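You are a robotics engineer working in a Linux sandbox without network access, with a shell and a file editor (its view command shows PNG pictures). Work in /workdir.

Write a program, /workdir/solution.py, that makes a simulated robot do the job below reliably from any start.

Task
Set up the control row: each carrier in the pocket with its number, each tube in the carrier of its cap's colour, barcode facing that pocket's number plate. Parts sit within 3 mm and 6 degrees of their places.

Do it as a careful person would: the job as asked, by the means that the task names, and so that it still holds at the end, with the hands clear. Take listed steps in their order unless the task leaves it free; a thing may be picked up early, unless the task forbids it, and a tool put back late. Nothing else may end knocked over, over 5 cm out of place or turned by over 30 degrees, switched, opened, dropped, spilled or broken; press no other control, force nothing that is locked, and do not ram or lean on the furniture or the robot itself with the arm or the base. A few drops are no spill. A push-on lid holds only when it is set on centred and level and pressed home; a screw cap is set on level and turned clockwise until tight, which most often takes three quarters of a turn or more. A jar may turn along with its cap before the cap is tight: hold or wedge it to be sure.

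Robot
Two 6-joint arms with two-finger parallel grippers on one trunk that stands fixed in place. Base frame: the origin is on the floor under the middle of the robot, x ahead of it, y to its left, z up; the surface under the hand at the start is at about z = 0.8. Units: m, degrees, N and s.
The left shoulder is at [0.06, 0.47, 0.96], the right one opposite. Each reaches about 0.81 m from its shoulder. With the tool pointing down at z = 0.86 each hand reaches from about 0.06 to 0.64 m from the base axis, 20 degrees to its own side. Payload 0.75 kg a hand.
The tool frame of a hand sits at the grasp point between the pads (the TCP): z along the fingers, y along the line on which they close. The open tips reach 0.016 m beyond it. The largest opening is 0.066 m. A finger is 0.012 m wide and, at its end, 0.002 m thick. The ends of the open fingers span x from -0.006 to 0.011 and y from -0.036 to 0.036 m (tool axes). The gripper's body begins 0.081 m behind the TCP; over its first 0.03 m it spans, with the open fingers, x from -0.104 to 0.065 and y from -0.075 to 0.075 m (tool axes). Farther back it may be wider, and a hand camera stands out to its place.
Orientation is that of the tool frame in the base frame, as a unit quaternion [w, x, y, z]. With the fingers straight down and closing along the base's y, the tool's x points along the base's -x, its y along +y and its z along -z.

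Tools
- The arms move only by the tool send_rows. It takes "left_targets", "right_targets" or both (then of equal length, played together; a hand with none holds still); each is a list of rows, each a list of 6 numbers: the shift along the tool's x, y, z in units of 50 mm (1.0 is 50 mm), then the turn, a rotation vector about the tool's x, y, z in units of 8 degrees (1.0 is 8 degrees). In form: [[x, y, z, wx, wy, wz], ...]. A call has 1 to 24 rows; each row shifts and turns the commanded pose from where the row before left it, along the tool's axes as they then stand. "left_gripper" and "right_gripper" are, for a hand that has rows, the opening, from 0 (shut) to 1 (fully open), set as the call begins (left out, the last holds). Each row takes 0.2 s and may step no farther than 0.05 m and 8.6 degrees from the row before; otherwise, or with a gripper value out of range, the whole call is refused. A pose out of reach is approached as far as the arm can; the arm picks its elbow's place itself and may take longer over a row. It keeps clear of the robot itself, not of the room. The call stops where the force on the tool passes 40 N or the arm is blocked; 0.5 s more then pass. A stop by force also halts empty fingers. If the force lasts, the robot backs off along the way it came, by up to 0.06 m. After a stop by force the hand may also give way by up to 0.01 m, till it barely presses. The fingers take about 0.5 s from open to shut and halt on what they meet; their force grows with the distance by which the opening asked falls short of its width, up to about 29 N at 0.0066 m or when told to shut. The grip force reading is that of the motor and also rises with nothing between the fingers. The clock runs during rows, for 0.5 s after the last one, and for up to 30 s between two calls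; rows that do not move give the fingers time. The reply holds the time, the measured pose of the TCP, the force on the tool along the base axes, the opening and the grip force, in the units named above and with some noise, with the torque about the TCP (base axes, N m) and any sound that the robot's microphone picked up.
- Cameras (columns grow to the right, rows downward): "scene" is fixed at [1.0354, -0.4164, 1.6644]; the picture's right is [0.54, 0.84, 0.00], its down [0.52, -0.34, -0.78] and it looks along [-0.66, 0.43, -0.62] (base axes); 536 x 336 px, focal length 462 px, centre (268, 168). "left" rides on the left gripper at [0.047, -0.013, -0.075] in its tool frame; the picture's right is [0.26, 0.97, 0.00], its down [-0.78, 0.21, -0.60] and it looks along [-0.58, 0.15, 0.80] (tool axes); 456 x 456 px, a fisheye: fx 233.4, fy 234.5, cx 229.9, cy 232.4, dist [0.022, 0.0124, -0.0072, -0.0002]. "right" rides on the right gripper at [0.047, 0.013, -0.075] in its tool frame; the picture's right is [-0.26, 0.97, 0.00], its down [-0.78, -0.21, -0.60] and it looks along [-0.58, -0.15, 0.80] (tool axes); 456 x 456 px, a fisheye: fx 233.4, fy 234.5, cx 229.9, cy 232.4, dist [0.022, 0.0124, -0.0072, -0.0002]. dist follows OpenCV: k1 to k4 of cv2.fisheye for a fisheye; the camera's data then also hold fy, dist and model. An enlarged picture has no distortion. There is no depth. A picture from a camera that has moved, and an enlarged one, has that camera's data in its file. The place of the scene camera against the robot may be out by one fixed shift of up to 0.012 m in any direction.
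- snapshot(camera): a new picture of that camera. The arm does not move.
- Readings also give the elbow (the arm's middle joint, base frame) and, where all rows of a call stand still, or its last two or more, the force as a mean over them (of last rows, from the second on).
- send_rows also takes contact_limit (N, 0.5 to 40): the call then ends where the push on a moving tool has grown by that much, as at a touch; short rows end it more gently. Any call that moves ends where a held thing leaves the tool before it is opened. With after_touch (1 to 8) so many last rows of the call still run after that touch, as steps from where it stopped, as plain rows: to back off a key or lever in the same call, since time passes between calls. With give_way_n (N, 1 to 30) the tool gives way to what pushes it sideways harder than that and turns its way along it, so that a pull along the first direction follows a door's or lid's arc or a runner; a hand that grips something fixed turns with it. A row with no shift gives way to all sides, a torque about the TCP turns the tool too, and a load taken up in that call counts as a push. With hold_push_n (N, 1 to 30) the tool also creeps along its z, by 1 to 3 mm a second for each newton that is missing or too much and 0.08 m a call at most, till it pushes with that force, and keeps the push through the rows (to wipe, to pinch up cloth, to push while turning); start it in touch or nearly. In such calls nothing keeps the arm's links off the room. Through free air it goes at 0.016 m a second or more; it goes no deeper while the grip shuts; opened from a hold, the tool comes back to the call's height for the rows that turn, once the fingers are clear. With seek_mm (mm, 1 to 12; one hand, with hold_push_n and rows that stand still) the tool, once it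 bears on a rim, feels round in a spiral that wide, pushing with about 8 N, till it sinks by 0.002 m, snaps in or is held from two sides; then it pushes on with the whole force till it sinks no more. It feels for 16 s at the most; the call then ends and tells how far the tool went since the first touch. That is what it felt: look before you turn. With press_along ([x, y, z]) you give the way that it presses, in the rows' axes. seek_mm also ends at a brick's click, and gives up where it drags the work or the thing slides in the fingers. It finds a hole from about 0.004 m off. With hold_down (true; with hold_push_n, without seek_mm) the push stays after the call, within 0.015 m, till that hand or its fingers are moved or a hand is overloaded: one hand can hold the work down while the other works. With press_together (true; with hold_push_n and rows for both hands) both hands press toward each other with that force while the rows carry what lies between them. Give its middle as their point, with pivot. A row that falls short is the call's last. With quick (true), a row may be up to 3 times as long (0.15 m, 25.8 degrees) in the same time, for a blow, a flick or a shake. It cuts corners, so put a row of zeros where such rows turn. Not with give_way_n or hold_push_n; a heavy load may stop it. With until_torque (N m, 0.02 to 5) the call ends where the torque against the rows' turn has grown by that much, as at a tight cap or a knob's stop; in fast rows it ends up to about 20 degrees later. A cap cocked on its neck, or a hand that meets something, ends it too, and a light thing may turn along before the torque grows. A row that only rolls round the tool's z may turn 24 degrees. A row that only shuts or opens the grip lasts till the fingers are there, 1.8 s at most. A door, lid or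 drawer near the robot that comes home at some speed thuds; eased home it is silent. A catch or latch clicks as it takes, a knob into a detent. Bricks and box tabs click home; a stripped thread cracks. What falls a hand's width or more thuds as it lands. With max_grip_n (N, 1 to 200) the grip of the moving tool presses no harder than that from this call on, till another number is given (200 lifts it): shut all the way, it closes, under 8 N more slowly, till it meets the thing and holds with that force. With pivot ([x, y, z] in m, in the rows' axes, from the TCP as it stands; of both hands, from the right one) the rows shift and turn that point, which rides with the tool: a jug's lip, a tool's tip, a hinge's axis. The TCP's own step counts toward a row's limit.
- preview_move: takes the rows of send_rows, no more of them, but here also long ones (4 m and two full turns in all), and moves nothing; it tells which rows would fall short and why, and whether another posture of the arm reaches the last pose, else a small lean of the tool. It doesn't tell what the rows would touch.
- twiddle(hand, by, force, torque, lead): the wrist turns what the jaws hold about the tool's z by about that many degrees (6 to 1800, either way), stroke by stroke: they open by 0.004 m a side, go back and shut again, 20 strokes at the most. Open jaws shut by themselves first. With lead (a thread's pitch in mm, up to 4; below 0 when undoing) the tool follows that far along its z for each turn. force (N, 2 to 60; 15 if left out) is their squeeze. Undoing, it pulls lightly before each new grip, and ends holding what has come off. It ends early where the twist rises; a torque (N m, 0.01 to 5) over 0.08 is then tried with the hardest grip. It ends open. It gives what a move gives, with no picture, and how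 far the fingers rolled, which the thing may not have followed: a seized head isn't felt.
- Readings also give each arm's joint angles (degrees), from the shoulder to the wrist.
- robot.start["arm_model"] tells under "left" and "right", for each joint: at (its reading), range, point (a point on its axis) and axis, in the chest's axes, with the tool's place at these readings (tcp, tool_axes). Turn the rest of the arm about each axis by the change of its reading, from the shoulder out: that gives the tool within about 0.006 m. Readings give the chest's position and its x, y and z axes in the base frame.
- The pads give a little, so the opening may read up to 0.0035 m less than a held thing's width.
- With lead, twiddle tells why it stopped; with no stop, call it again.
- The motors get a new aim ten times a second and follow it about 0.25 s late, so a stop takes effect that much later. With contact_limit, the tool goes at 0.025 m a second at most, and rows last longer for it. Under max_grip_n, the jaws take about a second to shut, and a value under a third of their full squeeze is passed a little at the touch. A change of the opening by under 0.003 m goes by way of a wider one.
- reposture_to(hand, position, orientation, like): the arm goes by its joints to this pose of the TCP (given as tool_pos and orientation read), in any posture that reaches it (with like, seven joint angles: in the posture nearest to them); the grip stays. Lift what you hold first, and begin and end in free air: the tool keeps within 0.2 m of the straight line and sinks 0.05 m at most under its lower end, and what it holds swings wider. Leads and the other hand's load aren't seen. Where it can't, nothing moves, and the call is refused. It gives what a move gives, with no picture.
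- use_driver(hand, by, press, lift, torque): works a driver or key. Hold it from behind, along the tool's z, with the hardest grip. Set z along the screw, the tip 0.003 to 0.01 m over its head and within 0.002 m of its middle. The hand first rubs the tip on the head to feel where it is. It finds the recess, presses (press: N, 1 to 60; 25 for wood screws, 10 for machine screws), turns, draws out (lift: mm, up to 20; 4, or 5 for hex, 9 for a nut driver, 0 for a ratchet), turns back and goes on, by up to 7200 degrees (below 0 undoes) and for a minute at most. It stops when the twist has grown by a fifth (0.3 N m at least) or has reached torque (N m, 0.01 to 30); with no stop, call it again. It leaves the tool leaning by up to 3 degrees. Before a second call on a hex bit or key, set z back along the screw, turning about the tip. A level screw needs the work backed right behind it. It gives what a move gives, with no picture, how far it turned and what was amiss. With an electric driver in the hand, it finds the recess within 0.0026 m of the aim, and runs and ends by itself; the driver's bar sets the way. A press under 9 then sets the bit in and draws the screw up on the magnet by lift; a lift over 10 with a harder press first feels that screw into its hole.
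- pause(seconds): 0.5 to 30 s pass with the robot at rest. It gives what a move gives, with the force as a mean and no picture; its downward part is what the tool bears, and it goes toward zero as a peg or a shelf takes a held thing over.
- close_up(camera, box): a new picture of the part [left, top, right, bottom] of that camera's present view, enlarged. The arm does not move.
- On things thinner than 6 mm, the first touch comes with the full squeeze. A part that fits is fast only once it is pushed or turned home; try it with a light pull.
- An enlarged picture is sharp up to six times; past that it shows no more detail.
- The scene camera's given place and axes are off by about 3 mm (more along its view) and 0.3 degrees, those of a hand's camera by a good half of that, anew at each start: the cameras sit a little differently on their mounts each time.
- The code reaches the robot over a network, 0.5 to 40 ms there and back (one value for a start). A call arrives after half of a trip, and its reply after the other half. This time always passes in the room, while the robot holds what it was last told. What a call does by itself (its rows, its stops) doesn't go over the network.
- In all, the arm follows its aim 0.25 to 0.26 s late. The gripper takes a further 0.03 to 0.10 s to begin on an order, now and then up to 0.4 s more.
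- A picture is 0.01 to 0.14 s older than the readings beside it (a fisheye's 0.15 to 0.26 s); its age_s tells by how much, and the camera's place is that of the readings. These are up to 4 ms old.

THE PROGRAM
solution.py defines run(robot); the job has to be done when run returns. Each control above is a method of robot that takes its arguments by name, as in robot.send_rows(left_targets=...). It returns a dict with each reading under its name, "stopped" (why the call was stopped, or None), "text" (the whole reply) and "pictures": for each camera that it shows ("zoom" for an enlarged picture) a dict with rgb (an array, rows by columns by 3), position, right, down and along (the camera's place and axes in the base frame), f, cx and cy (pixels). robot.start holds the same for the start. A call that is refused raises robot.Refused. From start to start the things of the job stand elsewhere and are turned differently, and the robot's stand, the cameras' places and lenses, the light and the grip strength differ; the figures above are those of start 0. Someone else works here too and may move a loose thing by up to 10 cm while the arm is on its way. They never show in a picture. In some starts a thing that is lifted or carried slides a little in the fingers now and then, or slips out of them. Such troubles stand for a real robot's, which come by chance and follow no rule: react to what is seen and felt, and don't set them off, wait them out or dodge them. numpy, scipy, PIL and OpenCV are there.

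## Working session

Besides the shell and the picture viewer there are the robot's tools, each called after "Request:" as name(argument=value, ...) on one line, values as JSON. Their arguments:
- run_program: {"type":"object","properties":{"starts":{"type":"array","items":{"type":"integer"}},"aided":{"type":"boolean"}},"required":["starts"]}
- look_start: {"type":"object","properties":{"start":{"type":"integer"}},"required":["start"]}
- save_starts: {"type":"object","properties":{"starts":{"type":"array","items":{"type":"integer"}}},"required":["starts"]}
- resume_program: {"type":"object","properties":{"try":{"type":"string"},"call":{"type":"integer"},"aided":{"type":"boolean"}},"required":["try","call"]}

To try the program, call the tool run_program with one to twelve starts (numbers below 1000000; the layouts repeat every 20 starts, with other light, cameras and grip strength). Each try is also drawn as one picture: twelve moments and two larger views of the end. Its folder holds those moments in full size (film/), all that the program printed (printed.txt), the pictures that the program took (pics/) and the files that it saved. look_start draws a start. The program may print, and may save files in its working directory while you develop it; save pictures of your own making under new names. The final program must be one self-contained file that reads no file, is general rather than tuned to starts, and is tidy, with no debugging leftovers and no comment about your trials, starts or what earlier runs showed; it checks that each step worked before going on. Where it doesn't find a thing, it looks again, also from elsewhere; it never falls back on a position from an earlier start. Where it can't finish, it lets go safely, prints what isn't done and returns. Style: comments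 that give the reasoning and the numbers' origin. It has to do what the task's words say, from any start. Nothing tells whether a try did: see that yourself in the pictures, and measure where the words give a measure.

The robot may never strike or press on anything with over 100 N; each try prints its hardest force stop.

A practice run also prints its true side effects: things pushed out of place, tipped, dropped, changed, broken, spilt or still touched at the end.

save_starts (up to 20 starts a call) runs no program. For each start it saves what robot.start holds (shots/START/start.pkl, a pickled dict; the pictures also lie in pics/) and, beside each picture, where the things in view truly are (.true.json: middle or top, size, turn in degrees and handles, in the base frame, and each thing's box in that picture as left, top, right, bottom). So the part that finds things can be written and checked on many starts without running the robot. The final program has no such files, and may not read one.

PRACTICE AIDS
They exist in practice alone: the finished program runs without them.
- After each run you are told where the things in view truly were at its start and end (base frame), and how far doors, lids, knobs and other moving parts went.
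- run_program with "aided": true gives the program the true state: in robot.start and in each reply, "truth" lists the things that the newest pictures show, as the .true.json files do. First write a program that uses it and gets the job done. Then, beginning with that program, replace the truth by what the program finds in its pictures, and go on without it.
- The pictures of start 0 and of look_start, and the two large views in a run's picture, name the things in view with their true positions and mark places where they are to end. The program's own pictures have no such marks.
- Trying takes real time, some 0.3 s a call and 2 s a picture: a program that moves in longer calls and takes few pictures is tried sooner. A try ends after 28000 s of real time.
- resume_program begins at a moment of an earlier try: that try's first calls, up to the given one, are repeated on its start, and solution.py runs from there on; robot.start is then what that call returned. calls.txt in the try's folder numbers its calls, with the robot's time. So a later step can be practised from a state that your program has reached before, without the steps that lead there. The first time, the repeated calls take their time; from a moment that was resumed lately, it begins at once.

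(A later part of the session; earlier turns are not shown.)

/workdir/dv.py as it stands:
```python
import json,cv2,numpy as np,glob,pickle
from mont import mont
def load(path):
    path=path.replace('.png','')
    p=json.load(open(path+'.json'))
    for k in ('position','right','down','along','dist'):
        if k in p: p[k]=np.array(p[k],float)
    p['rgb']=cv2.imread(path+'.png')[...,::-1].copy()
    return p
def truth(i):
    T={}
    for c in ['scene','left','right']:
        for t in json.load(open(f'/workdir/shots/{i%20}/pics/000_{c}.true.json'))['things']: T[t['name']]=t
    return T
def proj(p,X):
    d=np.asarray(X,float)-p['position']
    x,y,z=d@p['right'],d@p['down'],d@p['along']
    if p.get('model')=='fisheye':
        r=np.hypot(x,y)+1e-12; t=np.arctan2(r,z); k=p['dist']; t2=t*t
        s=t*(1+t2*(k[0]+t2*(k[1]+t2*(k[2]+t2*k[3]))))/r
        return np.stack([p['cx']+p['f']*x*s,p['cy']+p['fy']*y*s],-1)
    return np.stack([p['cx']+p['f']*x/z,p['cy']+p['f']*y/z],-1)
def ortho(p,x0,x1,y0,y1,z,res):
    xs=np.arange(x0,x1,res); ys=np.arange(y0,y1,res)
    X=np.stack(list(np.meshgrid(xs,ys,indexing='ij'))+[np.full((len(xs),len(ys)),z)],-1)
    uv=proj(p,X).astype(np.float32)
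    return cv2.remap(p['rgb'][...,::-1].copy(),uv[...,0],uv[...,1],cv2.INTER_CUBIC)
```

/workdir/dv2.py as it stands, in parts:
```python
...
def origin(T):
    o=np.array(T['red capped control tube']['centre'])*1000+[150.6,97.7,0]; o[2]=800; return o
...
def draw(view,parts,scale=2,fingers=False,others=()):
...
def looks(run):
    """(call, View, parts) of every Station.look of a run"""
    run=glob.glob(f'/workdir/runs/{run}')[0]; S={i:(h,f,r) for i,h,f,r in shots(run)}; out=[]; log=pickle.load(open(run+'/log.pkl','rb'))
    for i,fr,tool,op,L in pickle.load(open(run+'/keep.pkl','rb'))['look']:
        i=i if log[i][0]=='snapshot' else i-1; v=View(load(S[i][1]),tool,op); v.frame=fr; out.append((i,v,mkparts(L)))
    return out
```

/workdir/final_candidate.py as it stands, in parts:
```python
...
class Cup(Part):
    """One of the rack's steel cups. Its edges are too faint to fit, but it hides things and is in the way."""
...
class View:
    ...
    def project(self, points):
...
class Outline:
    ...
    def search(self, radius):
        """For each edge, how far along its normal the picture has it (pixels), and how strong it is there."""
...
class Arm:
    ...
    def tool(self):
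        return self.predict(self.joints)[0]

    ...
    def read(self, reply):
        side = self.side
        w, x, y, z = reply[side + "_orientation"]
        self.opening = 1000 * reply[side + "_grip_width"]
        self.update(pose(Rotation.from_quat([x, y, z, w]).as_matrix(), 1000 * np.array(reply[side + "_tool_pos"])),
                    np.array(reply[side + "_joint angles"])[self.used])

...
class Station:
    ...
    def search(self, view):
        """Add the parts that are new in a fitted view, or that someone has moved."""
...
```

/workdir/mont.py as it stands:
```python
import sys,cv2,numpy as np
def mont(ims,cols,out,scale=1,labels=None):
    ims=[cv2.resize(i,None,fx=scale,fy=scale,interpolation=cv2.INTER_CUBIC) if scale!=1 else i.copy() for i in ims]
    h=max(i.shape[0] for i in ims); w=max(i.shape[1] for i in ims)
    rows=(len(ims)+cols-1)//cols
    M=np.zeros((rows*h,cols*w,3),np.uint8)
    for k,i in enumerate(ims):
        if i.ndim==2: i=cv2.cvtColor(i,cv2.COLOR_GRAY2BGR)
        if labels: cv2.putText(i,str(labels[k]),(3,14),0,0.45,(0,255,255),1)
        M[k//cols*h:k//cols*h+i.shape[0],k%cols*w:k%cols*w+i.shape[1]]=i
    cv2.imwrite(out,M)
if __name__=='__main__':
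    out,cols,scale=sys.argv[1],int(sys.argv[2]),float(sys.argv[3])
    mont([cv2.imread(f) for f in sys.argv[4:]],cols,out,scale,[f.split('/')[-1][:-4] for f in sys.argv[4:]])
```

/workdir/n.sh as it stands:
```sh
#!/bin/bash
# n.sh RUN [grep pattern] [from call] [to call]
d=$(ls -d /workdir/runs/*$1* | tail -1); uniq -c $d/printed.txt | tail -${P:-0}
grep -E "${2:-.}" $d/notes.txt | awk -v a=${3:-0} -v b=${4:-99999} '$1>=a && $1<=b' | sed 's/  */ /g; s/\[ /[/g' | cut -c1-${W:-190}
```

Request:
run_program(starts=[1047,1048,1049,1050,1051,1052,1053,1054,1055,1056], aided=true)

```text
start 1047: the program ran to its end; ended at 371 s after 242 calls; force stops 0; side effects: none; picture: runs/034_start1047/film.png
truly, at the start (base frame, m): red banded carrier middle [0.419, -0.213, 0.823], turned 8.0 degrees; yellow banded carrier middle [0.494, 0.229, 0.823], turned -19.0 degrees; green banded carrier middle [0.405, -0.025, 0.823], turned -100.0 degrees; blue banded carrier middle [0.416, 0.11, 0.823], turned 86.0 degrees; grey banded carrier middle [0.341, 0.137, 0.823], turned 149.0 degrees; red capped control tube middle [0.355, -0.128, 0.845], turned -40.0 degrees; yellow capped control tube middle [0.355, -0.216, 0.845], turned -125.0 degrees; green capped control tube middle [0.355, -0.084, 0.845], turned -80.0 degrees; blue capped control tube middle [0.355, -0.172, 0.845], turned -155.0 degrees; flat-top tube carrier middle [0.609, -0.596, 0.913], turned -65.0 degrees; far left drawer middle [0.428, -0.056, 0.626], slid to 0.0 (shut 0.0, open 0.36)
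truly, at the end (base frame, m): red banded carrier middle [0.517, 0.087, 0.828], turned -19.0 degrees; yellow banded carrier middle [0.508, 0.029, 0.828], turned -19.0 degrees; green banded carrier middle [0.506, -0.03, 0.828], turned -110.0 degrees; blue banded carrier middle [0.509, -0.087, 0.828], turned 99.0 degrees; grey banded carrier middle [0.518, -0.145, 0.828], turned 100.0 degrees; red capped control tube middle [0.355, -0.128, 0.845], turned -40.0 degrees; yellow capped control tube middle [0.355, -0.216, 0.845], turned -125.0 degrees; green capped control tube middle [0.355, -0.084, 0.845], turned -80.0 degrees; blue capped control tube middle [0.355, -0.172, 0.845], turned -155.0 degrees; flat-top tube carrier middle [0.609, -0.596, 0.913], turned -65.0 degrees; sample tube middle [0.66, -0.589, 0.946], turned -30.0 degrees; funnel-mouth tube carrier middle [0.66, -0.589, 0.913], turned -80.0 degrees
truly, parts that move: far left drawer slides from 0 (shut) to 360 (open) mm: 0 at the start, 0 to 0 on the way, 0 at the end
Trouble: the green carrier slipped out of the fingers.
Trouble: the blue carrier slipped out of the fingers.
Trouble: the red carrier has slid in the fingers.
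Trouble: the red carrier slipped out of the fingers.
The control row is set up.

start 1048: the program ran to its end; ended at 715 s after 392 calls; force stops 0; side effects: none; picture: runs/034_start1048/film.png
truly, at the start (base frame, m): red banded carrier middle [0.377, 0.039, 0.823], turned -66.0 degrees; yellow banded carrier middle [0.33, 0.184, 0.823], turned 82.0 degrees; green banded carrier middle [0.365, 0.124, 0.823], turned 173.0 degrees; blue banded carrier middle [0.308, -0.046, 0.823], turned -83.0 degrees; grey banded carrier middle [0.428, 0.182, 0.823], turned -41.0 degrees; red capped control tube middle [0.355, -0.128, 0.845], turned -40.0 degrees; yellow capped control tube middle [0.355, -0.216, 0.845], turned -125.0 degrees; green capped control tube middle [0.355, -0.084, 0.845], turned -80.0 degrees; blue capped control tube middle [0.355, -0.172, 0.845], turned -155.0 degrees; far left drawer middle [0.428, -0.056, 0.626], slid to 0.0 (shut 0.0, open 0.36)
truly, at the end (base frame, m): red banded carrier middle [0.518, 0.085, 0.828], turned -22.0 degrees; yellow banded carrier middle [0.507, 0.028, 0.828], turned 117.0 degrees; green banded carrier middle [0.505, -0.03, 0.828], turned -158.0 degrees; blue banded carrier middle [0.509, -0.087, 0.828], turned -104.0 degrees; grey banded carrier middle [0.518, -0.145, 0.828], turned -29.0 degrees; red capped control tube middle [0.355, -0.128, 0.845], turned -40.0 degrees; yellow capped control tube middle [0.355, -0.216, 0.845], turned -125.0 degrees; green capped control tube middle [0.355, -0.084, 0.845], turned -80.0 degrees; blue capped control tube middle [0.355, -0.172, 0.845], turned -155.0 degrees; flat-top tube carrier middle [0.609, -0.596, 0.913], turned -65.0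 degrees; sample tube middle [0.66, -0.589, 0.946], turned -30.0 degrees; funnel-mouth tube carrier middle [0.66, -0.589, 0.913], turned -80.0 degrees
truly, parts that move: far left drawer slides from 0 (shut) to 360 (open) mm: 0 at the start, 0 to 0 on the way, 0 at the end
Trouble: the green carrier is not where it was.
Trouble: the grey carrier slipped out of the fingers.
Trouble: the left arm did not get there (stopped in row 9 (left hand): the held thing left the tool; the commanded pose is now the measured one).
The control row is set up.

start 1049: the program ran to its end; ended at 1017 s after 533 calls; force stops 1, the hardest at 42 N; side effects: none; picture: runs/034_start1049/film.png
truly, at the start (base frame, m): red banded carrier middle [0.475, 0.12, 0.823], turned 24.0 degrees; yellow banded carrier middle [0.545, 0.213, 0.823], turned -16.0 degrees; green banded carrier middle [0.454, 0.022, 0.823], turned -119.0 degrees; blue banded carrier middle [0.431, 0.185, 0.823], turned 105.0 degrees; grey banded carrier middle [0.383, 0.109, 0.823], turned 145.0 degrees; red capped control tube middle [0.405, -0.078, 0.845], turned -40.0 degrees; yellow capped control tube middle [0.405, -0.166, 0.845], turned -125.0 degrees; green capped control tube middle [0.405, -0.034, 0.845], turned -80.0 degrees; blue capped control tube middle [0.405, -0.122, 0.845], turned -155.0 degrees; far left drawer middle [0.478, -0.006, 0.626], slid to 0.0 (shut 0.0, open 0.36)
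truly, at the end (base frame, m): red banded carrier middle [0.568, 0.135, 0.828], turned 71.0 degrees; yellow banded carrier middle [0.559, 0.077, 0.828], turned -135.0 degrees; green banded carrier middle [0.556, 0.019, 0.828], turned -126.0 degrees; blue banded carrier middle [0.558, -0.037, 0.828], turned 94.0 degrees; grey banded carrier middle [0.567, -0.095, 0.828], turned 84.0 degrees; red capped control tube middle [0.405, -0.078, 0.845], turned -40.0 degrees; yellow capped control tube middle [0.405, -0.166, 0.845], turned -125.0 degrees; green capped control tube middle [0.405, -0.034, 0.845], turned -80.0 degrees; blue capped control tube middle [0.402, -0.123, 0.845], turned -145.0 degrees; flat-top tube carrier middle [0.659, -0.546, 0.913], turned -65.0 degrees
truly, parts that move: far left drawer slides from 0 (shut) to 360 (open) mm: 0 at the start, 0 to 0 on the way, 0 at the end
Trouble: the red carrier is not where it was.
Trouble: the yellow carrier slipped out of the fingers.
Trouble: there is no room for the hand at the yellow carrier.
Trouble: the right arm did not get there (stopped in row 15 (right hand): the held thing left the tool; the commanded pose is now the measured one).
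Trouble: the grey carrier is not where it was.
Trouble: there is no room for the hand at the grey carrier.
Trouble: the right arm did not get there (stopped in row 2 (right hand): the force on the tool passed its limit at 42 N (the readings are from after the stop); the commanded pose is now the measured one).
Trouble: the hand does not get round the grey carrier.
Trouble: there is no room for the hand at the grey carrier.
Trouble: there is no room for the hand at the grey carrier.
Trouble: there is no room for the hand at the grey carrier.
Trouble: there is no room for the hand at the grey carrier.
Trouble: there is no room for the hand at the grey carrier.
Trouble: there is no room for the hand at the grey carrier.
Trouble: there is no room for the hand at the grey carrier.
Trouble: there is no room for the hand at the grey carrier.
Trouble: there is no room for the hand at the grey carrier.
Trouble: there is no room for the hand at the grey carrier.
The control row is set up.

start 1050: the program ran to its end; ended at 528 s after 319 calls; force stops 0; side effects: none; picture: runs/034_start1050/film.png
truly, at the start (base frame, m): red banded carrier middle [0.443, -0.276, 0.823], turned -90.0 degrees; yellow banded carrier middle [0.38, 0.145, 0.823], turned 24.0 degrees; green banded carrier middle [0.39, -0.04, 0.823], turned -102.0 degrees; blue banded carrier middle [0.482, 0.141, 0.823], turned 11.0 degrees; grey banded carrier middle [0.352, 0.051, 0.823], turned -30.0 degrees; red capped control tube middle [0.355, -0.178, 0.845], turned -40.0 degrees; yellow capped control tube middle [0.355, -0.266, 0.845], turned -125.0 degrees; green capped control tube middle [0.355, -0.134, 0.845], turned -80.0 degrees; blue capped control tube middle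 [0.355, -0.222, 0.845], turned -155.0 degrees; far left drawer middle [0.428, -0.106, 0.626], slid to 0.0 (shut 0.0, open 0.36); flat-top tube carrier middle [0.609, -0.646, 0.913], turned -65.0 degrees
truly, at the end (base frame, m): red banded carrier middle [0.517, 0.036, 0.828], turned -96.0 degrees; yellow banded carrier middle [0.507, -0.023, 0.828], turned -17.0 degrees; green banded carrier middle [0.506, -0.081, 0.828], turned -15.0 degrees; blue banded carrier middle [0.509, -0.138, 0.828], turned -9.0 degrees; grey banded carrier middle [0.517, -0.196, 0.828], turned 117.0 degrees; red capped control tube middle [0.355, -0.178, 0.845], turned -40.0 degrees; yellow capped control tube middle [0.355, -0.266, 0.845], turned -125.0 degrees; green capped control tube middle [0.355, -0.134, 0.845], turned -80.0 degrees; blue capped control tube middle [0.355, -0.222, 0.845], turned -155.0 degrees; flat-top tube carrier middle [0.609, -0.646, 0.913], turned -65.0 degrees
truly, parts that move: far left drawer slides from 0 (shut) to 360 (open) mm: 0 at the start, 0 to 0 on the way, 0 at the end
Trouble: the right arm did not get there (stopped in row 4 (right hand): the held thing left the tool; the commanded pose is now the measured one).
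Trouble: the grey carrier slipped out of the fingers.
Trouble: the yellow carrier slipped out of the fingers.
The control row is set up.

start 1051: the program ran to its end; ended at 521 s after 332 calls; force stops 0; side effects: none; picture: runs/034_start1051/film.png
truly, at the start (base frame, m): red banded carrier middle [0.298, 0.153, 0.823], turned -177.0 degrees; yellow banded carrier middle [0.371, 0.14, 0.823], turned -15.0 degrees; green banded carrier middle [0.306, 0.075, 0.823], turned -75.0 degrees; blue banded carrier middle [0.353, -0.032, 0.823], turned 112.0 degrees; grey banded carrier middle [0.463, 0.245, 0.823], turned -32.0 degrees; red capped control tube middle [0.305, -0.078, 0.845], turned -40.0 degrees; yellow capped control tube middle [0.305, -0.166, 0.845], turned -125.0 degrees; green capped control tube middle [0.305, -0.034, 0.845], turned -80.0 degrees; blue capped control tube middle [0.305, -0.122, 0.845], turned -155.0 degrees; far left drawer middle [0.378, -0.006, 0.626], slid to 0.0 (shut 0.0, open 0.36)
truly, at the end (base frame, m): red banded carrier middle [0.468, 0.136, 0.828], turned 102.0 degrees; yellow banded carrier middle [0.459, 0.077, 0.828], turned -28.0 degrees; green banded carrier middle [0.456, 0.02, 0.828], turned -76.0 degrees; blue banded carrier middle [0.459, -0.037, 0.828], turned 38.0 degrees; grey banded carrier middle [0.467, -0.095, 0.828], turned -56.0 degrees; red capped control tube middle [0.305, -0.078, 0.845], turned -40.0 degrees; yellow capped control tube middle [0.305, -0.166, 0.845], turned -125.0 degrees; green capped control tube middle [0.305, -0.034, 0.845], turned -80.0 degrees; blue capped control tube middle [0.305, -0.122, 0.845], turned -155.0 degrees; flat-top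 tube carrier middle [0.559, -0.546, 0.913], turned -65.0 degrees; sample tube middle [0.61, -0.539, 0.946], turned -30.0 degrees; funnel-mouth tube carrier middle [0.61, -0.539, 0.913], turned -80.0 degrees
truly, parts that move: far left drawer slides from 0 (shut) to 360 (open) mm: 0 at the start, 0 to 0 on the way, 0 at the end; middle left drawer slides from 0 (shut) to 360 (open) mm: 0 at the start, 0 to 0 on the way, 0 at the end
Trouble: the left arm did not get there (stopped in row 7 (left hand): the held thing left the tool; the commanded pose is now the measured one).
The control row is set up.

start 1052: the program ran to its end; ended at 710 s after 420 calls; force stops 0; side effects: none; picture: runs/034_start1052/film.png
truly, at the start (base frame, m): red banded carrier middle [0.326, 0.05, 0.823], turned -116.0 degrees; yellow banded carrier middle [0.269, 0.192, 0.823], turned 87.0 degrees; green banded carrier middle [0.418, -0.183, 0.823], turned 175.0 degrees; blue banded carrier middle [0.382, 0.132, 0.823], turned 138.0 degrees; grey banded carrier middle [0.364, 0.228, 0.823], turned -67.0 degrees; red capped control tube middle [0.305, -0.078, 0.845], turned -40.0 degrees; yellow capped control tube middle [0.305, -0.166, 0.845], turned -125.0 degrees; green capped control tube middle [0.305, -0.034, 0.845], turned -80.0 degrees; blue capped control tube middle [0.305, -0.122, 0.845], turned -155.0 degrees; flat-top tube carrier middle [0.559, -0.546, 0.913], turned -65.0 degrees; far left drawer middle [0.378, -0.006, 0.626], slid to 0.0 (shut 0.0, open 0.36); sample tube middle [0.61, -0.539, 0.946], turned -30.0 degrees; funnel-mouth tube carrier middle [0.61, -0.539, 0.913], turned -80.0 degrees
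truly, at the end (base frame, m): red banded carrier middle [0.468, 0.135, 0.828], turned 140.0 degrees; yellow banded carrier middle [0.459, 0.077, 0.828], turned 113.0 degrees; green banded carrier middle [0.455, 0.02, 0.828], turned 62.0 degrees; blue banded carrier middle [0.459, -0.039, 0.828], turned 160.0 degrees; grey banded carrier middle [0.466, -0.096, 0.828], turned -116.0 degrees; red capped control tube middle [0.305, -0.078, 0.845], turned -40.0 degrees; yellow capped control tube middle [0.305, -0.166, 0.845], turned -125.0 degrees; green capped control tube middle [0.305, -0.035, 0.845], turned -78.0 degrees; blue capped control tube middle [0.305, -0.122, 0.845], turned -155.0 degrees; flat-top tube carrier middle [0.559, -0.546, 0.913], turned -65.0 degrees; sample tube middle [0.61, -0.539, 0.946], turned -30.0 degrees; funnel-mouth tube carrier middle [0.61, -0.539, 0.913], turned -80.0 degrees
truly, parts that move: far left drawer slides from 0 (shut) to 360 (open) mm: 0 at the start, 0 to 0 on the way, 0 at the end; middle left drawer slides from 0 (shut) to 360 (open) mm: 0 at the start, 0 to 0 on the way, 0 at the end
Trouble: the left arm did not get there (stopped in row 9 (left hand): the held thing left the tool; the commanded pose is now the measured one).
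Trouble: the yellow carrier slipped out of the fingers.
Trouble: the left arm did not get there (stopped in row 7 (left hand): the held thing left the tool; the commanded pose is now the measured one).
Trouble: the grey carrier is not where it was.
The control row is set up.

start 1053: the program ran to its end; ended at 647 s after 357 calls; force stops 0; side effects: none; picture: runs/034_start1053/film.png
truly, at the start (base frame, m): red banded carrier middle [0.427, 0.222, 0.823], turned -9.0 degrees; yellow banded carrier middle [0.292, 0.037, 0.823], turned -139.0 degrees; green banded carrier middle [0.369, 0.089, 0.823], turned 78.0 degrees; blue banded carrier middle [0.31, 0.257, 0.823], turned 44.0 degrees; grey banded carrier middle [0.315, 0.174, 0.823], turned -104.0 degrees; red capped control tube middle [0.305, -0.078, 0.845], turned -40.0 degrees; yellow capped control tube middle [0.305, -0.166, 0.845], turned -125.0 degrees; green capped control tube middle [0.305, -0.034, 0.845], turned -80.0 degrees; blue capped control tube middle [0.305, -0.122, 0.845], turned -155.0 degrees
truly, at the end (base frame, m): red banded carrier middle [0.467, 0.136, 0.828], turned -61.0 degrees; yellow banded carrier middle [0.459, 0.078, 0.828], turned -128.0 degrees; green banded carrier middle [0.454, 0.021, 0.828], turned 90.0 degrees; blue banded carrier middle [0.459, -0.038, 0.828], turned -121.0 degrees; grey banded carrier middle [0.468, -0.096, 0.828], turned -158.0 degrees; red capped control tube middle [0.305, -0.078, 0.845], turned -40.0 degrees; yellow capped control tube middle [0.305, -0.166, 0.845], turned -125.0 degrees; green capped control tube middle [0.305, -0.034, 0.845], turned -80.0 degrees; blue capped control tube middle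 [0.305, -0.122, 0.845], turned -155.0 degrees; flat-top tube carrier middle [0.559, -0.546, 0.913], turned -65.0 degrees; sample tube middle [0.61, -0.539, 0.946], turned -30.0 degrees; funnel-mouth tube carrier middle [0.61, -0.539, 0.913], turned -80.0 degrees
truly, parts that move: middle left drawer slides from 0 (shut) to 360 (open) mm: 0 at the start, 0 to 0 on the way, 0 at the end; far left drawer slides from 0 (shut) to 360 (open) mm: 0 at the start, 0 to 0 on the way, 0 at the end
Trouble: the green carrier slipped out of the fingers.
Trouble: the blue carrier slipped out of the fingers.
Trouble: there is no room for the hand at the blue carrier.
Trouble: the blue carrier is not where it was.
Trouble: the left arm finds no way there.
Trouble: there is no room for the hand at the blue carrier.
Trouble: there is no room for the hand at the blue carrier.
The control row is set up.

start 1054: the program ran to its end; ended at 392 s after 251 calls; force stops 0; side effects: none; picture: runs/034_start1054/film.png
truly, at the start (base frame, m): red banded carrier middle [0.35, 0.188, 0.823], turned 138.0 degrees; yellow banded carrier middle [0.46, 0.209, 0.823], turned 134.0 degrees; green banded carrier middle [0.454, -0.153, 0.823], turned -52.0 degrees; blue banded carrier middle [0.346, 0.035, 0.823], turned 78.0 degrees; grey banded carrier middle [0.553, 0.223, 0.823], turned 89.0 degrees; red capped control tube middle [0.355, -0.078, 0.845], turned -40.0 degrees; yellow capped control tube middle [0.355, -0.166, 0.845], turned -125.0 degrees; green capped control tube middle [0.355, -0.034, 0.845], turned -80.0 degrees; blue capped control tube middle [0.355, -0.122, 0.845], turned -155.0 degrees; far left drawer middle [0.428, -0.006, 0.626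], slid to 0.0 (shut 0.0, open 0.36)
truly, at the end (base frame, m): red banded carrier middle [0.517, 0.136, 0.828], turned 125.0 degrees; yellow banded carrier middle [0.508, 0.078, 0.828], turned 113.0 degrees; green banded carrier middle [0.505, 0.02, 0.828], turned -80.0 degrees; blue banded carrier middle [0.509, -0.037, 0.828], turned 98.0 degrees; grey banded carrier middle [0.516, -0.095, 0.828], turned 45.0 degrees; red capped control tube middle [0.355, -0.078, 0.845], turned -40.0 degrees; yellow capped control tube middle [0.355, -0.166, 0.845], turned -125.0 degrees; green capped control tube middle [0.355, -0.034, 0.845], turned -80.0 degrees; blue capped control tube middle [0.355, -0.122, 0.845], turned -155.0 degrees; flat-top tube carrier middle [0.609, -0.546, 0.913], turned -65.0 degrees; sample tube middle [0.66, -0.539, 0.946], turned -30.0 degrees; funnel-mouth tube carrier middle [0.66, -0.539, 0.913], turned -80.0 degrees
truly, parts that move: far left drawer slides from 0 (shut) to 360 (open) mm: 0 at the start, 0 to 0 on the way, 0 at the end
Trouble: the green carrier slipped out of the fingers.
The control row is set up.

start 1055: the program ran to its end; ended at 622 s after 336 calls; force stops 0; side effects: none; picture: runs/034_start1055/film.png
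truly, at the start (base frame, m): red banded carrier middle [0.373, -0.167, 0.823], turned -27.0 degrees; yellow banded carrier middle [0.301, 0.245, 0.823], turned 127.0 degrees; green banded carrier middle [0.418, 0.225, 0.823], turned 8.0 degrees; blue banded carrier middle [0.282, 0.163, 0.823], turned 81.0 degrees; grey banded carrier middle [0.356, 0.124, 0.823], turned 68.0 degrees; red capped control tube middle [0.305, -0.078, 0.845], turned -40.0 degrees; yellow capped control tube middle [0.305, -0.166, 0.845], turned -125.0 degrees; green capped control tube middle [0.305, -0.034, 0.845], turned -80.0 degrees; blue capped control tube middle [0.305, -0.122, 0.845], turned -155.0 degrees; far left drawer middle [0.378, -0.006, 0.626], slid to 0.0 (shut 0.0, open 0.36)
truly, at the end (base frame, m): red banded carrier middle [0.467, 0.136, 0.828], turned -17.0 degrees; yellow banded carrier middle [0.458, 0.078, 0.828], turned 122.0 degrees; green banded carrier middle [0.456, 0.02, 0.828], turned -16.0 degrees; blue banded carrier middle [0.457, -0.038, 0.828], turned 97.0 degrees; grey banded carrier middle [0.468, -0.096, 0.828], turned 6.0 degrees; red capped control tube middle [0.302, -0.079, 0.845], turned -42.0 degrees; yellow capped control tube middle [0.305, -0.166, 0.845], turned -125.0 degrees; green capped control tube middle [0.305, -0.034, 0.845], turned -80.0 degrees; blue capped control tube middle [0.305, -0.122, 0.845], turned -155.0 degrees; flat-top tube carrier middle [0.559, -0.546, 0.913], turned -65.0 degrees; sample tube middle [0.61, -0.539, 0.946], turned -30.0 degrees; funnel-mouth tube carrier middle [0.61, -0.539, 0.913], turned -80.0 degrees
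truly, parts that move: far left drawer slides from 0 (shut) to 360 (open) mm: 0 at the start, 0 to 0 on the way, 0 at the end; middle left drawer slides from 0 (shut) to 360 (open) mm: 0 at the start, 0 to 0 on the way, 0 at the end
Trouble: the green carrier slipped out of the fingers.
Trouble: the blue carrier slipped out of the fingers.
Trouble: the hand does not get round the blue carrier.
Trouble: there is no room for the hand at the blue carrier.
Trouble: there is no room for the hand at the blue carrier.
Trouble: there is no room for the hand at the blue carrier.
The control row is set up.

start 1056: the program ran to its end; ended at 1635 s after 659 calls; force stops 0; side effects: none; picture: runs/034_start1056/film.png
truly, at the start (base frame, m): red banded carrier middle [0.461, -0.002, 0.823], turned -84.0 degrees; yellow banded carrier middle [0.581, 0.228, 0.823], turned -94.0 degrees; green banded carrier middle [0.451, 0.256, 0.823], turned 73.0 degrees; blue banded carrier middle [0.348, 0.153, 0.823], turned -7.0 degrees; grey banded carrier middle [0.421, 0.162, 0.823], turned 66.0 degrees; red capped control tube middle [0.405, -0.078, 0.845], turned -40.0 degrees; yellow capped control tube middle [0.405, -0.166, 0.845], turned -125.0 degrees; green capped control tube middle [0.405, -0.034, 0.845], turned -80.0 degrees; blue capped control tube middle [0.405, -0.122, 0.845], turned -155.0 degrees
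truly, at the end (base frame, m): red banded carrier middle [0.567, 0.136, 0.828], turned -38.0 degrees; yellow banded carrier middle [0.559, 0.079, 0.828], turned -106.0 degrees; green banded carrier middle [0.552, 0.024, 0.829], turned -3.0 degrees; blue banded carrier middle [0.559, -0.037, 0.828], turned -22.0 degrees; grey banded carrier middle [0.568, -0.096, 0.828], turned 46.0 degrees; red capped control tube middle [0.405, -0.078, 0.845], turned -40.0 degrees; yellow capped control tube middle [0.405, -0.166, 0.845], turned -125.0 degrees; green capped control tube middle [0.405, -0.034, 0.845], turned -80.0 degrees; blue capped control tube middle [0.405, -0.122, 0.845], turned -155.0 degrees; far left drawer middle [0.478, -0.006, 0.626], slid to 0.0 (shut 0.0, open 0.36); flat-top tube carrier middle [0.659, -0.546, 0.913], turned -65.0 degrees
truly, parts that move: far left drawer slides from 0 (shut) to 360 (open) mm: 0 at the start, 0 to 0 on the way, 0 at the end
Trouble: the left arm did not get there (stopped in row 10 (left hand): the held thing left the tool; the commanded pose is now the measured one).
Trouble: the green carrier is not where it was.
Trouble: the green carrier is not where it was.
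Trouble: the green carrier is not where it was.
Trouble: the green carrier is not where it was.
Trouble: there is no room for the hand at the green carrier.
Trouble: the green carrier is not where it was.
Trouble: the green carrier is not where it was.
Trouble: the green carrier is not where it was.
Trouble: the green carrier is not where it was.
Trouble: the green carrier is not where it was.
Trouble: the green carrier is not where it was.
Trouble: the green carrier is not where it was.
Trouble: the green carrier is not where it was.
Trouble: the green carrier is not where it was.
Trouble: the green carrier is not where it was.
Trouble: the green carrier is not where it was.
Trouble: the green carrier is not where it was.
Trouble: the green carrier is not where it was.
Trouble: there is no room for the hand at the green carrier.
Trouble: the green carrier is not where it was.
Trouble: the green carrier is not where it was.
Trouble: the green carrier is not where it was.
Trouble: the green carrier is not where it was.
Trouble: the green carrier is not where it was.
 File "solution.py", line 2122, in run
    try: (globals().get('probe') or _real)(r)
         ~~~~~~~~~~~~~~~~~~~~~~~~~~~~~~~~~^^^
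  File "solution.py", line 2159, in probe
    J(robot).run()
    ~~~~~~~~~~~~^^
  File "solution.py", line 2085, in run
    self.attempt(self.step)
    ~~~~~~~~~~~~^^^^^^^^^^^
  File "solution.py", line 1913, in attempt
    action(*arguments)
    ~~~~~~^^^^^^^^^^^^
  File "solution.py", line 2064, in step
    self.hunt()
    ~~~~~~~~~^^
  File "solution.py", line 1958, in hunt
    self.survey(place, sideways)
    ~~~~~~~~~~~^^^^^^^^^^^^^^^^^
  File "solution.py", line 1728, in survey
    self.travel(plan[1])
    ~~~~~~~~~~~^^^^^^^^^
  File "solution.py", line 2150, in travel
    if len(robot.log)>650: raise RuntimeError('call budget of the probe')
                           ^^^^^^^^^^^^^^^^^^^^^^^^^^^^^^^^^^^^^^^^^^^^^^
RuntimeError: call budget of the probe
```

```bash
cd /workdir && W=200 ./n.sh 034_start1056 'PLAN|TROUBLE|DROP|add|forget|truth green carrier' | grep -A50 'DROP green carrier' | head -56; cat > t_cock.py <<'E'
exec(open('/workdir/dv2.py').read())
CUP=[Cup(np.array([-150.,y,0])) for y in(-54,-98,-142,-186)]
N=[l.split() for l in open('runs/034_start1056/notes.txt')]
calls=[int(l[0]) for l in N if l[1:4]==['TROUBLE','the','green'] and 'where' in l]
log=pickle.load(open('runs/034_start1056/log.pkl','rb')); o=origin({t['name']:t for t in log[0][2]['truth']})
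L={i:(v,P) for i,v,P in looks('034_start1056')}
prev=None; ims=[]
for i in sorted(L):
    v,P=L[i]; b=[p for p in P if str(p)=='green carrier']
    if i in calls:
        t=[t for t in log[i][2]['truth'] if t['name']=='green banded carrier']
        c=b[0] if b else prev
        print(i,bool(b),f'{v.tool[2,3]:.0f}',c.foot,f'{c.lean:.0f}',t and (np.array(t[0]['centre'])*1000-o,t[0]['tilt']))
        if len(ims)<8:
            u=v.project(np.array([0,0,23.])).astype(int); im=cv2.copyMakeBorder(draw(v,[c],2,others=[p for p in P if p is not c]),300,300,300,300,0); ims.append(im[2*u[1]+150:2*u[1]+450,2*u[0]+150:2*u[0]+450])
    if b: prev=b[0]
cv2.imwrite('v/cock.png',np.vstack([np.hstack(ims[:4]),np.hstack(ims[4:8])]))
E
OMP_NUM_THREADS=1 python3 t_cock.py
```

```text
188 DROP green carrier [-106.8 207.2 16.7]
192 truth green carrier at [-6.6 16.3 43.0] est-true [7.1 -15.9 7.1] tilt 55 est 0.35 yaw 54.00 label -36.00 est -4.58
194 truth green carrier at [-5.6 13.3 43.0] est-true [7.4 -15.0 7.1] tilt 55 est 0.67 yaw 55.00 label -35.00 est -4.26
201 truth green carrier at [-9.6 17.3 34.0] est-true [9.4 -18.7 -5.0] tilt 90 est 1.59 yaw 27.00 label -63.00 est -3.97
204 forget green carrier
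204 truth green carrier at [-3.6 4.3 29.0] est-true [3.4 -5.7 0.0] tilt 112 est 1.59 yaw -3.00 label -93.00 est -3.97
213 add green carrier [-12.9 23.0 38.8] 113.84 84 0.88
213 truth green carrier at [-3.6 4.3 29.0] est-true [0.26 -0.02 0.48] tilt 112 est 113.84 yaw -3.00 label -93.00 est 69.82
213 PLAN green carrier left None [-175.3 42.5 18.4] [0.87 0.50 0.00] cost 56.21 h 35.00 tilt 36 -60 30
218 truth green carrier at [-3.6 4.3 29.0] est-true [0.97 -0.47 -1.21] tilt 112 est 111.57 yaw -3.00 label -93.00 est 76.81
222 truth green carrier at [-3.6 4.3 29.0] est-true [1.10 -0.77 -1.58] tilt 112 est 111.65 yaw -3.00 label -93.00 est 77.51
224 forget green carrier
224 forget green carrier
224 TROUBLE the green carrier is not where it was
234 add green carrier [-12.8 22.7 38.6] 112.91 85 0.89
234 truth green carrier at [-3.6 4.3 29.0] est-true [0.01 -0.71 0.61] tilt 112 est 112.91 yaw -3.00 label -93.00 est 69.24
234 PLAN green carrier left None [-175.3 42.5 18.4] [0.87 0.50 0.00] cost 59.95 h 35.00 tilt 36 -60 30
239 truth green carrier at [-3.6 4.3 29.0] est-true [0.92 -0.31 -0.94] tilt 112 est 111.83 yaw -3.00 label -93.00 est 74.40
241 truth green carrier at [-3.6 4.3 29.0] est-true [1.08 -0.81 -1.60] tilt 112 est 111.70 yaw -3.00 label -93.00 est 74.99
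243 forget green carrier
243 forget green carrier
243 TROUBLE the green carrier is not where it was
253 add green carrier [-11.7 23.3 37.8] 112.46 83 0.90
253 truth green carrier at [-3.6 4.3 29.0] est-true [0.86 -0.28 0.05] tilt 112 est 112.46 yaw -3.00 label -93.00 est 51.88
253 PLAN green carrier left None [-175.3 42.5 18.4] [0.87 0.50 0.00] cost 64.13 h 35.00 tilt 36 -60 30
258 truth green carrier at [-3.6 4.3 29.0] est-true [1.08 -0.90 -1.60] tilt 112 est 111.48 yaw -3.00 label -93.00 est 52.11
261 truth green carrier at [-3.6 4.3 29.0] est-true [1.16 -0.96 -1.68] tilt 112 est 111.72 yaw -3.00 label -93.00 est 52.62
263 forget green carrier
263 forget green carrier
263 TROUBLE the green carrier is not where it was
273 add green carrier [-11.9 23.2 38.0] 112.60 85 0.88
273 truth green carrier at [-3.6 4.3 29.0] est-true [0.79 -0.22 0.20] tilt 112 est 112.60 yaw -3.00 label -93.00 est 51.69
273 PLAN green carrier left None [-175.3 42.5 18.4] [0.87 0.50 0.00] cost 66.40 h 35.00 tilt 36 -55 30
278 truth green carrier at [-3.6 4.3 29.0] est-true [1.20 -0.85 -1.65] tilt 112 est 111.41 yaw -3.00 label -93.00 est 52.60
281 truth green carrier at [-3.6 4.3 29.0] est-true [1.17 -0.79 -1.62] tilt 112 est 111.55 yaw -3.00 label -93.00 est 53.07
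283 forget green carrier
283 forget green carrier
283 TROUBLE the green carrier is not where it was
293 add green carrier [-12.7 22.8 38.9] 113.16 85 0.87
293 truth green carrier at [-3.6 4.3 29.0] est-true [0.23 -0.47 0.83] tilt 112 est 113.16 yaw -3.00 label -93.00 est 50.98
293 PLAN green carrier left None [-175.3 42.5 18.4] [0.87 0.50 0.00] cost 69.05 h 35.00 tilt 36 -55 30
298 truth green carrier at [-3.6 4.3 29.0] est-true [1.27 -1.10 -1.94] tilt 112 est 111.39 yaw -3.00 label -93.00 est 52.30
301 truth green carrier at [-3.6 4.3 29.0] est-true [1.4 -1.5 -2.1] tilt 112 est 112.09 yaw -3.00 label -93.00 est 53.06
301 TROUBLE there is no room for the hand at the green carrier
302 PLAN green carrier left None [-175.3 42.5 18.4] [0.87 0.50 0.00] cost 74.61 h 35.00 tilt 36 -60 30
305 truth green carrier at [-3.6 4.3 29.0] est-true [1.22 -1.13 -1.87] tilt 112 est 111.34 yaw -3.00 label -93.00 est 52.13
308 truth green carrier at [-3.6 4.3 29.0] est-true [1.16 -1.04 -1.69] tilt 112 est 111.57 yaw -3.00 label -93.00 est 52.62
310 forget green carrier
310 forget green carrier
310 TROUBLE the green carrier is not where it was
320 add green carrier [-12.1 23.0 38.0] 112.16 85 0.88
224 False 40 [-11.12  23.09  35.91] 112 (array([-3.6,  4.3, 29. ]), 112)
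243 False 40 [-11.11  23.05  35.9 ] 112 (array([-3.6,  4.3, 29. ]), 112)
263 False 42 [-11.03  22.91  35.84] 112 (array([-3.6,  4.3, 29. ]), 112)
283 False 42 [-11.    23.11  35.83] 112 (array([-3.6,  4.3, 29. ]), 112)
310 False 39 [-11.03  22.85  35.77] 112 (array([-3.6,  4.3, 29. ]), 112)
330 False 39 [-10.98  22.97  35.63] 112 (array([-3.6,  4.3, 29. ]), 112)
349 False 39 [-11.02  22.89  35.75] 112 (array([-3.6,  4.3, 29. ]), 112)
369 False 41 [-11.08  22.95  35.98] 112 (array([-3.6,  4.3, 29. ]), 112)
389 False 39 [-10.98  23.03  35.8 ] 111 (array([-3.6,  4.3, 29. ]), 112)
409 False 42 [-10.89  22.8   35.67] 112 (array([-3.6,  4.3, 29. ]), 112)
429 False 40 [-11.03  23.1   35.97] 112 (array([-3.6,  4.3, 29. ]), 112)
449 False 41 [-11.31  23.41  36.17] 111 (array([-3.6,  4.3, 29. ]), 112)
469 False 40 [-11.11  22.97  35.9 ] 112 (array([-3.6,  4.3, 29. ]), 112)
488 False 40 [-11.14  23.12  35.97] 111 (array([-3.6,  4.3, 29. ]), 112)
508 False 42 [-11.12  23.04  36.01] 112 (array([-3.6,  4.3, 29. ]), 112)
528 False 40 [-11.28  23.35  36.12] 112 (array([-3.6,  4.3, 29. ]), 112)
548 False 39 [-11.15  23.14  35.88] 111 (array([-3.6,  4.3, 29. ]), 112)
575 False 39 [-11.24  23.23  35.98] 111 (array([-3.6,  4.3, 29. ]), 112)
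595 False 43 [-11.33  23.43  36.24] 111 (array([-3.6,  4.3, 29. ]), 112)
615 False 41 [-11.2   23.23  36.02] 111 (array([-3.6,  4.3, 29. ]), 112)
636 False 41 [-11.22  23.07  35.86] 111 (array([-3.6,  4.3, 29. ]), 112)
656 False 41 [-11.22  23.28  36.04] 112 (array([-3.6,  4.3, 29. ]), 112)
```

View /workdir/v/cock.png

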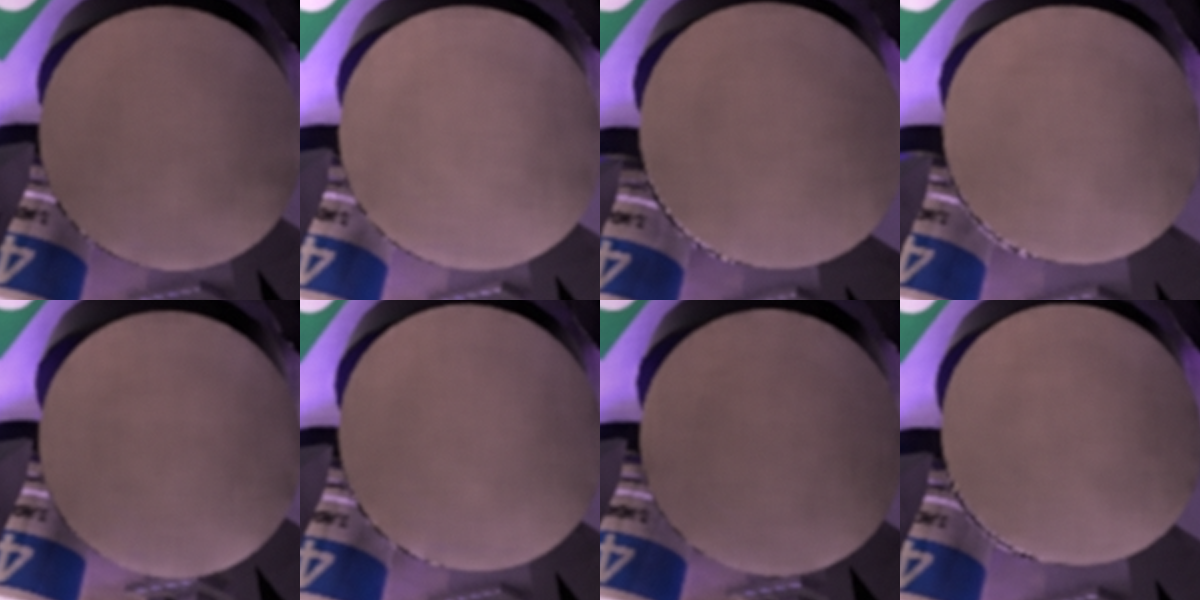

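```bash
cd /workdir && W=200 ./n.sh 034_start1056 'HOLD|look|DOWN|down' 188 205 | cut -c1-170; python3 - <<'E'
import glob,re,collections
rows=[]
for d in sorted(glob.glob('/workdir/runs/02[6-9]_*')+glob.glob('/workdir/runs/03[1-4]_*')):
    try: L=open(d+'/notes.txt').read().splitlines()
    except: continue
    for k,l in enumerate(L):
        w=l.split()
        if len(w)>3 and w[1]=='HOLD':
            s=float(w[-1]); err=None
            if k+1<len(L) and 'truth' in L[k+1]:
                m=re.search(r'est-true \[([^\]]*)\] tilt (\S+) est (\S+)',L[k+1])
                e=[float(x) for x in m.group(1).split()]; err=(round(sum(x*x for x in e)**.5,1),round(abs(float(m.group(2))-float(m.group(3)))))
            rows.append((w[3],s,d[-13:],w[0],err))
for kind in('carrier','tube'):
    R=[r for r in rows if r[0]==kind]; print(kind,len(R),collections.Counter(min(int(r[1]*10),9) for r in R).most_common())
    for r in R:
        if r[1]<=0.55 or (r[4] and (r[4][0]>7 or r[4][1]>10)): print('  ',r)
E
```

```text
192 look left SOUND [0.38 0.19 -0.97 -0.01 -0.11 -0.15] yelP31:0.52 greP72:0.57 bluP43:0.91 yelC81:0.77
192 HOLD green carrier 32.20 [-0.8 -0.0 -2.1] [0.2 -0.2 57.3] 0.23
194 look left SOUND [0.27 -0.02 0.22 -0.12 -0.02 -0.02] yelP23:0.65 greP72:0.62 bluP45:0.91 yelC81:0.81
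194 HOLD green carrier 32.20 [-0.8 -0.0 -2.1] [0.0 0.7 57.3] 0.28
197 down 12.52 [1.09 0.30]
198 down 7.30 [2.8 0.6]
199 down 2.23 [2.4 -0.4]
200 down 1.74 [0.74 0.31]
201 look left SOUND [0.10 -0.12 -0.55 -0.06 -0.08 -0.05] yelP33:0.45 greP64:0.47 bluC28:0.79 yelC78:0.73
201 HOLD green carrier 32.30 [-0.8 -0.0 -2.1] [-1.4 0.7 57.3] 0.09
201 DOWN 1.73
204 look left SOUND [0.21 0.50 -0.01 -0.00 0.04 -0.02] yelP24:0.67 greP66:0.68 bluP47:0.89 bluC39:0.79 yelC81:0.83
carrier 1458 [(8, 722), (9, 303), (7, 242), (6, 101), (5, 45), (4, 14), (1, 13), (2, 9), (0, 7), (3, 2)]
   ('carrier', 0.52, '026_start1014', '82', (2.0, 2))
   ('carrier', 0.55, '026_start1014', '84', (2.8, 3))
   ('carrier', 0.55, '026_start1015', '60', (1.3, 1))
   ('carrier', 0.55, '026_start1017', '37', (3.2, 1))
   ('carrier', 0.51, '029_start1023', '153', (1.8, 1))
   ('carrier', 0.54, '029_start1023', '156', (1.7, 2))
   ('carrier', 0.55, '029_start1023', '178', (0.8, 0))
   ('carrier', 0.25, '029_start1023', '232', (10.2, 24))
   ('carrier', 0.49, '031_start1039', '210', (2.8, 0))
   ('carrier', 0.52, '031_start1039', '212', (3.4, 0))
   ('carrier', 0.48, '031_start1039', '215', (2.8, 1))
   ('carrier', 0.07, '032_start1043', '32', (21.3, 51))
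   ('carrier', 0.07, '032_start1043', '34', (20.8, 53))
   ('carrier', 0.09, '032_start1043', '43', (23.7, 85))
   ('carrier', 0.12, '032_start1044', '47', (22.0, 58))
   ('carrier', 0.19, '033_start1045', '98', (19.9, 57))
   ('carrier', 0.22, '033_start1045', '100', (20.7, 63))
   ('carrier', 0.19, '033_start1045', '104', (23.6, 88))
   ('carrier', 0.55, '033_start1045', '128', (1.2, 1))
   ('carrier', 0.55, '033_start1045', '130', (1.2, 0))
   ('carrier', 0.51, '033_start1045', '132', (2.1, 1))
   ('carrier', 0.16, '034_start1048', '119', (19.7, 59))
   ('carrier', 0.15, '034_start1048', '121', (21.2, 63))
   ('carrier', 0.18, '034_start1048', '129', (22.9, 97))
   ('carrier', 0.55, '034_start1048', '185', (1.9, 1))
   ('carrier', 0.55, '034_start1049', '282', (1.6, 2))
   ('carrier', 0.18, '034_start1049', '391', (18.2, 55))
   ('carrier', 0.21, '034_start1049', '393', (19.8, 65))
   ('carrier', 0.17, '034_start1049', '398', (22.7, 91))
   ('carrier', 0.47, '034_start1050', '49', (1.6, 1))
   ('carrier', 0.46, '034_start1050', '51', (1.4, 0))
   ('carrier', 0.46, '034_start1050', '54', (2.0, 2))
   ('carrier', 0.54, '034_start1050', '70', (3.3, 2))
   ('carrier', 0.51, '034_start1050', '72', (3.1, 3))
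   ('carrier', 0.55, '034_start1050', '161', (3.9, 4))
   ('carrier', 0.3, '034_start1051', '47', (15.7, 49))
   ('carrier', 0.12, '034_start1051', '49', (16.6, 51))
   ('carrier', 0.23, '034_start1051', '58', (13.0, 63))
   ('carrier', 0.49, '034_start1051', '194', (0.5, 1))
   ('carrier', 0.47, '034_start1051', '196', (0.9, 1))
   ('carrier', 0.47, '034_start1051', '199', (0.8, 1))
   ('carrier', 0.53, '034_start1052', '52', (2.2, 3))
   ('carrier', 0.54, '034_start1052', '138', (0.8, 1))
   ('carrier', 0.19, '034_start1052', '246', (18.3, 56))
   ('carrier', 0.21, '034_start1052', '248', (19.5, 62))
   ('carrier', 0.19, '034_start1052', '259', (20.8, 90))
   ('carrier', 0.42, '034_start1052', '280', (0.8, 0))
   ('carrier', 0.48, '034_start1052', '282', (0.7, 0))
   ('carrier', 0.47, '034_start1052', '286', (0.8, 1))
   ('carrier', 0.74, '034_start1052', '330', (14.2, 0))
   ('carrier', 0.26, '034_start1053', '33', (19.8, 57))
   ('carrier', 0.09, '034_start1053', '35', (20.6, 65))
   ('carrier', 0.07, '034_start1053', '43', (22.8, 95))
   ('carrier', 0.52, '034_start1053', '63', (2.2, 2))
   ('carrier', 0.27, '034_start1054', '32', (19.1, 59))
   ('carrier', 0.1, '034_start1054', '34', (21.0, 62))
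   ('carrier', 0.06, '034_start1054', '45', (22.7, 98))
   ('carrier', 0.41, '034_start1055', '146', (1.0, 0))
   ('carrier', 0.54, '034_start1055', '148', (1.4, 0))
   ('carrier', 0.49, '034_start1055', '151', (1.1, 0))
   ('carrier', 0.55, '034_start1055', '224', (3.2, 1))
   ('carrier', 0.16, '034_start1055', '272', (16.3, 4))
   ('carrier', 0.37, '034_start1055', '274', (16.3, 8))
   ('carrier', 0.49, '034_start1055', '284', (6.0, 19))
   ('carrier', 0.23, '034_start1056', '192', (18.8, 55))
   ('carrier', 0.28, '034_start1056', '194', (18.2, 54))
   ('carrier', 0.09, '034_start1056', '201', (21.5, 88))
tube 943 [(9, 328), (8, 257), (7, 240), (6, 90), (5, 20), (4, 7), (3, 1)]
   ('tube', 0.51, '026_start1015', '238', (0.4, 1))
   ('tube', 0.47, '026_start1015', '311', (0.8, 1))
   ('tube', 0.44, '027_start1019', '229', (0.9, 0))
   ('tube', 0.39, '027_start1019', '272', (1.2, 1))
   ('tube', 0.46, '027_start1019', '546', (0.7, 0))
   ('tube', 0.47, '029_start1023', '344', (0.6, 1))
   ('tube', 0.46, '029_start1023', '409', (0.6, 0))
   ('tube', 0.53, '029_start1026', '365', (1.3, 0))
   ('tube', 0.54, '029_start1028', '431', (0.7, 0))
   ('tube', 0.44, '029_start1030', '209', (0.8, 1))
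   ('tube', 0.45, '029_start1033', '307', (0.9, 1))
   ('tube', 0.54, '031_start1039', '707', (0.8, 0))
   ('tube', 0.51, '032_start1040', '320', (0.8, 0))
   ('tube', 0.52, '032_start1040', '577', (1.1, 0))
   ('tube', 0.53, '032_start1040', '612', (0.9, 0))
```

```bash
cd /workdir && W=170 ./n.sh 034_start1049 'PLAN|TROUBLE|DROP|add|truth grey carrier' 385 | cut -c1-170 | head -60; n=$(grep 'passed its limit' runs/034_start1049/notes.txt | head -1 | cut -d' ' -f1); W=200 ./n.sh 034_start1049 'go|look|route' $((n-8)) $((n+1))
```

```text
387 DROP blue carrier [-65.0 42.6 20.4]
405 add blue carrier [-42.3 -24.7 20.5] 73.31 93 0.90
405 PLAN green carrier left None [-125.0 0.0 0.0] [0.00 0.00 1.00] cost 7.63 h 35.00 tilt 36 -55 -65
431 PLAN blue carrier left None [-114.7 77.5 18.4] [-0.87 -0.50 0.00] cost 41.35 h 35.00 tilt 36 -45 -145
455 PLAN blue carrier left None [-185.0 40.0 0.0] [0.00 0.00 1.00] cost 26.64 h 35.00 tilt -36 -150 -75
477 PLAN green carrier left green pocket [0.0 0.0 4.3] [0.00 0.00 1.00] cost 7.22 h 35.00 tilt 36 -65 -65
501 PLAN blue carrier right blue pocket [3.0 -58.0 4.3] [0.00 0.00 1.00] cost 8.46 h 35.00 tilt 30 60 60
201 go right by [-1.7 0.2 -37.7 -0.7 -0.1 0.0] miss [-1.5 -1.7 -6.3 -1.3 -0.3 0.5] dq [0.10 0.52 0.21 -0.25 -0.11 -0.51] lag [0.09 0.03 0.34 0.04 -0.25 -0.46] F [2.0 1.0 10.0]
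202 look right SOUND [-0.87 1.27 -0.33 0.13 0.06 0.23] greP76:0.96 greC86:0.97 bluC62:0.97 greT36:0.97
203 go right by [-1.1 -1.8 -9.3 -1.5 -0.4 0.0] miss [-4.6 1.4 -8.8 -0.5 0.4 0.8] dq [0.45 0.86 0.13 -0.06 -0.12 -0.36] lag [0.66 0.63 0.34 -0.29 -0.31 -0.36] F [1.2 -1.2 17.7]
204 go right by [-4.6 1.4 -8.8 -0.5 0.4 0.8] miss [-5.1 1.1 -8.8 -0.5 0.6 0.8] dq [0.41 0.96 -0.02 0.08 0.16 -0.43] lag [0.84 1.16 0.33 -0.21 -0.16 -0.81] F [-1.9 -4.0 19.2]
205 go right by [-5.0 1.2 -8.9 -0.5 0.6 0.8] miss [-4.7 1.9 -8.6 -0.3 0.4 0.6] dq [0.44 0.82 0.19 0.13 -0.25 -0.31] lag [1.08 1.50 0.52 -0.09 -0.18 -0.91] F [-1.0 -4.8 21.6]
206 go right by [-4.7 1.9 -8.6 -0.3 0.4 0.6] miss [-4.4 1.3 -8.5 -0.3 0.2 0.4] dq [0.48 0.73 0.29 -0.19 -0.31 0.00] lag [1.34 1.82 0.80 -0.28 -0.49 -0.75] F [-5.5 -8.2 24.9]
207 go right by [-4.4 1.3 -8.5 -0.3 0.2 0.4] miss [-4.6 0.9 -8.5 -0.4 0.3 0.3] dq [0.40 0.89 0.01 -0.05 0.10 -0.00] lag [1.5 2.3 0.8 -0.3 -0.4 -0.8] F [-6.1 -8.7 28.8]
210 go right by [0.0 0.0 66.9 0.0 0.0 0.0] miss [0.9 1.1 9.2 0.6 -0.5 -0.8] dq [-0.00 -0.94 -0.08 0.10 0.02 0.81] lag [0.0 -2.2 -0.6 -0.2 -0.0 0.3] F [1.9 1.8 -5.6]
```

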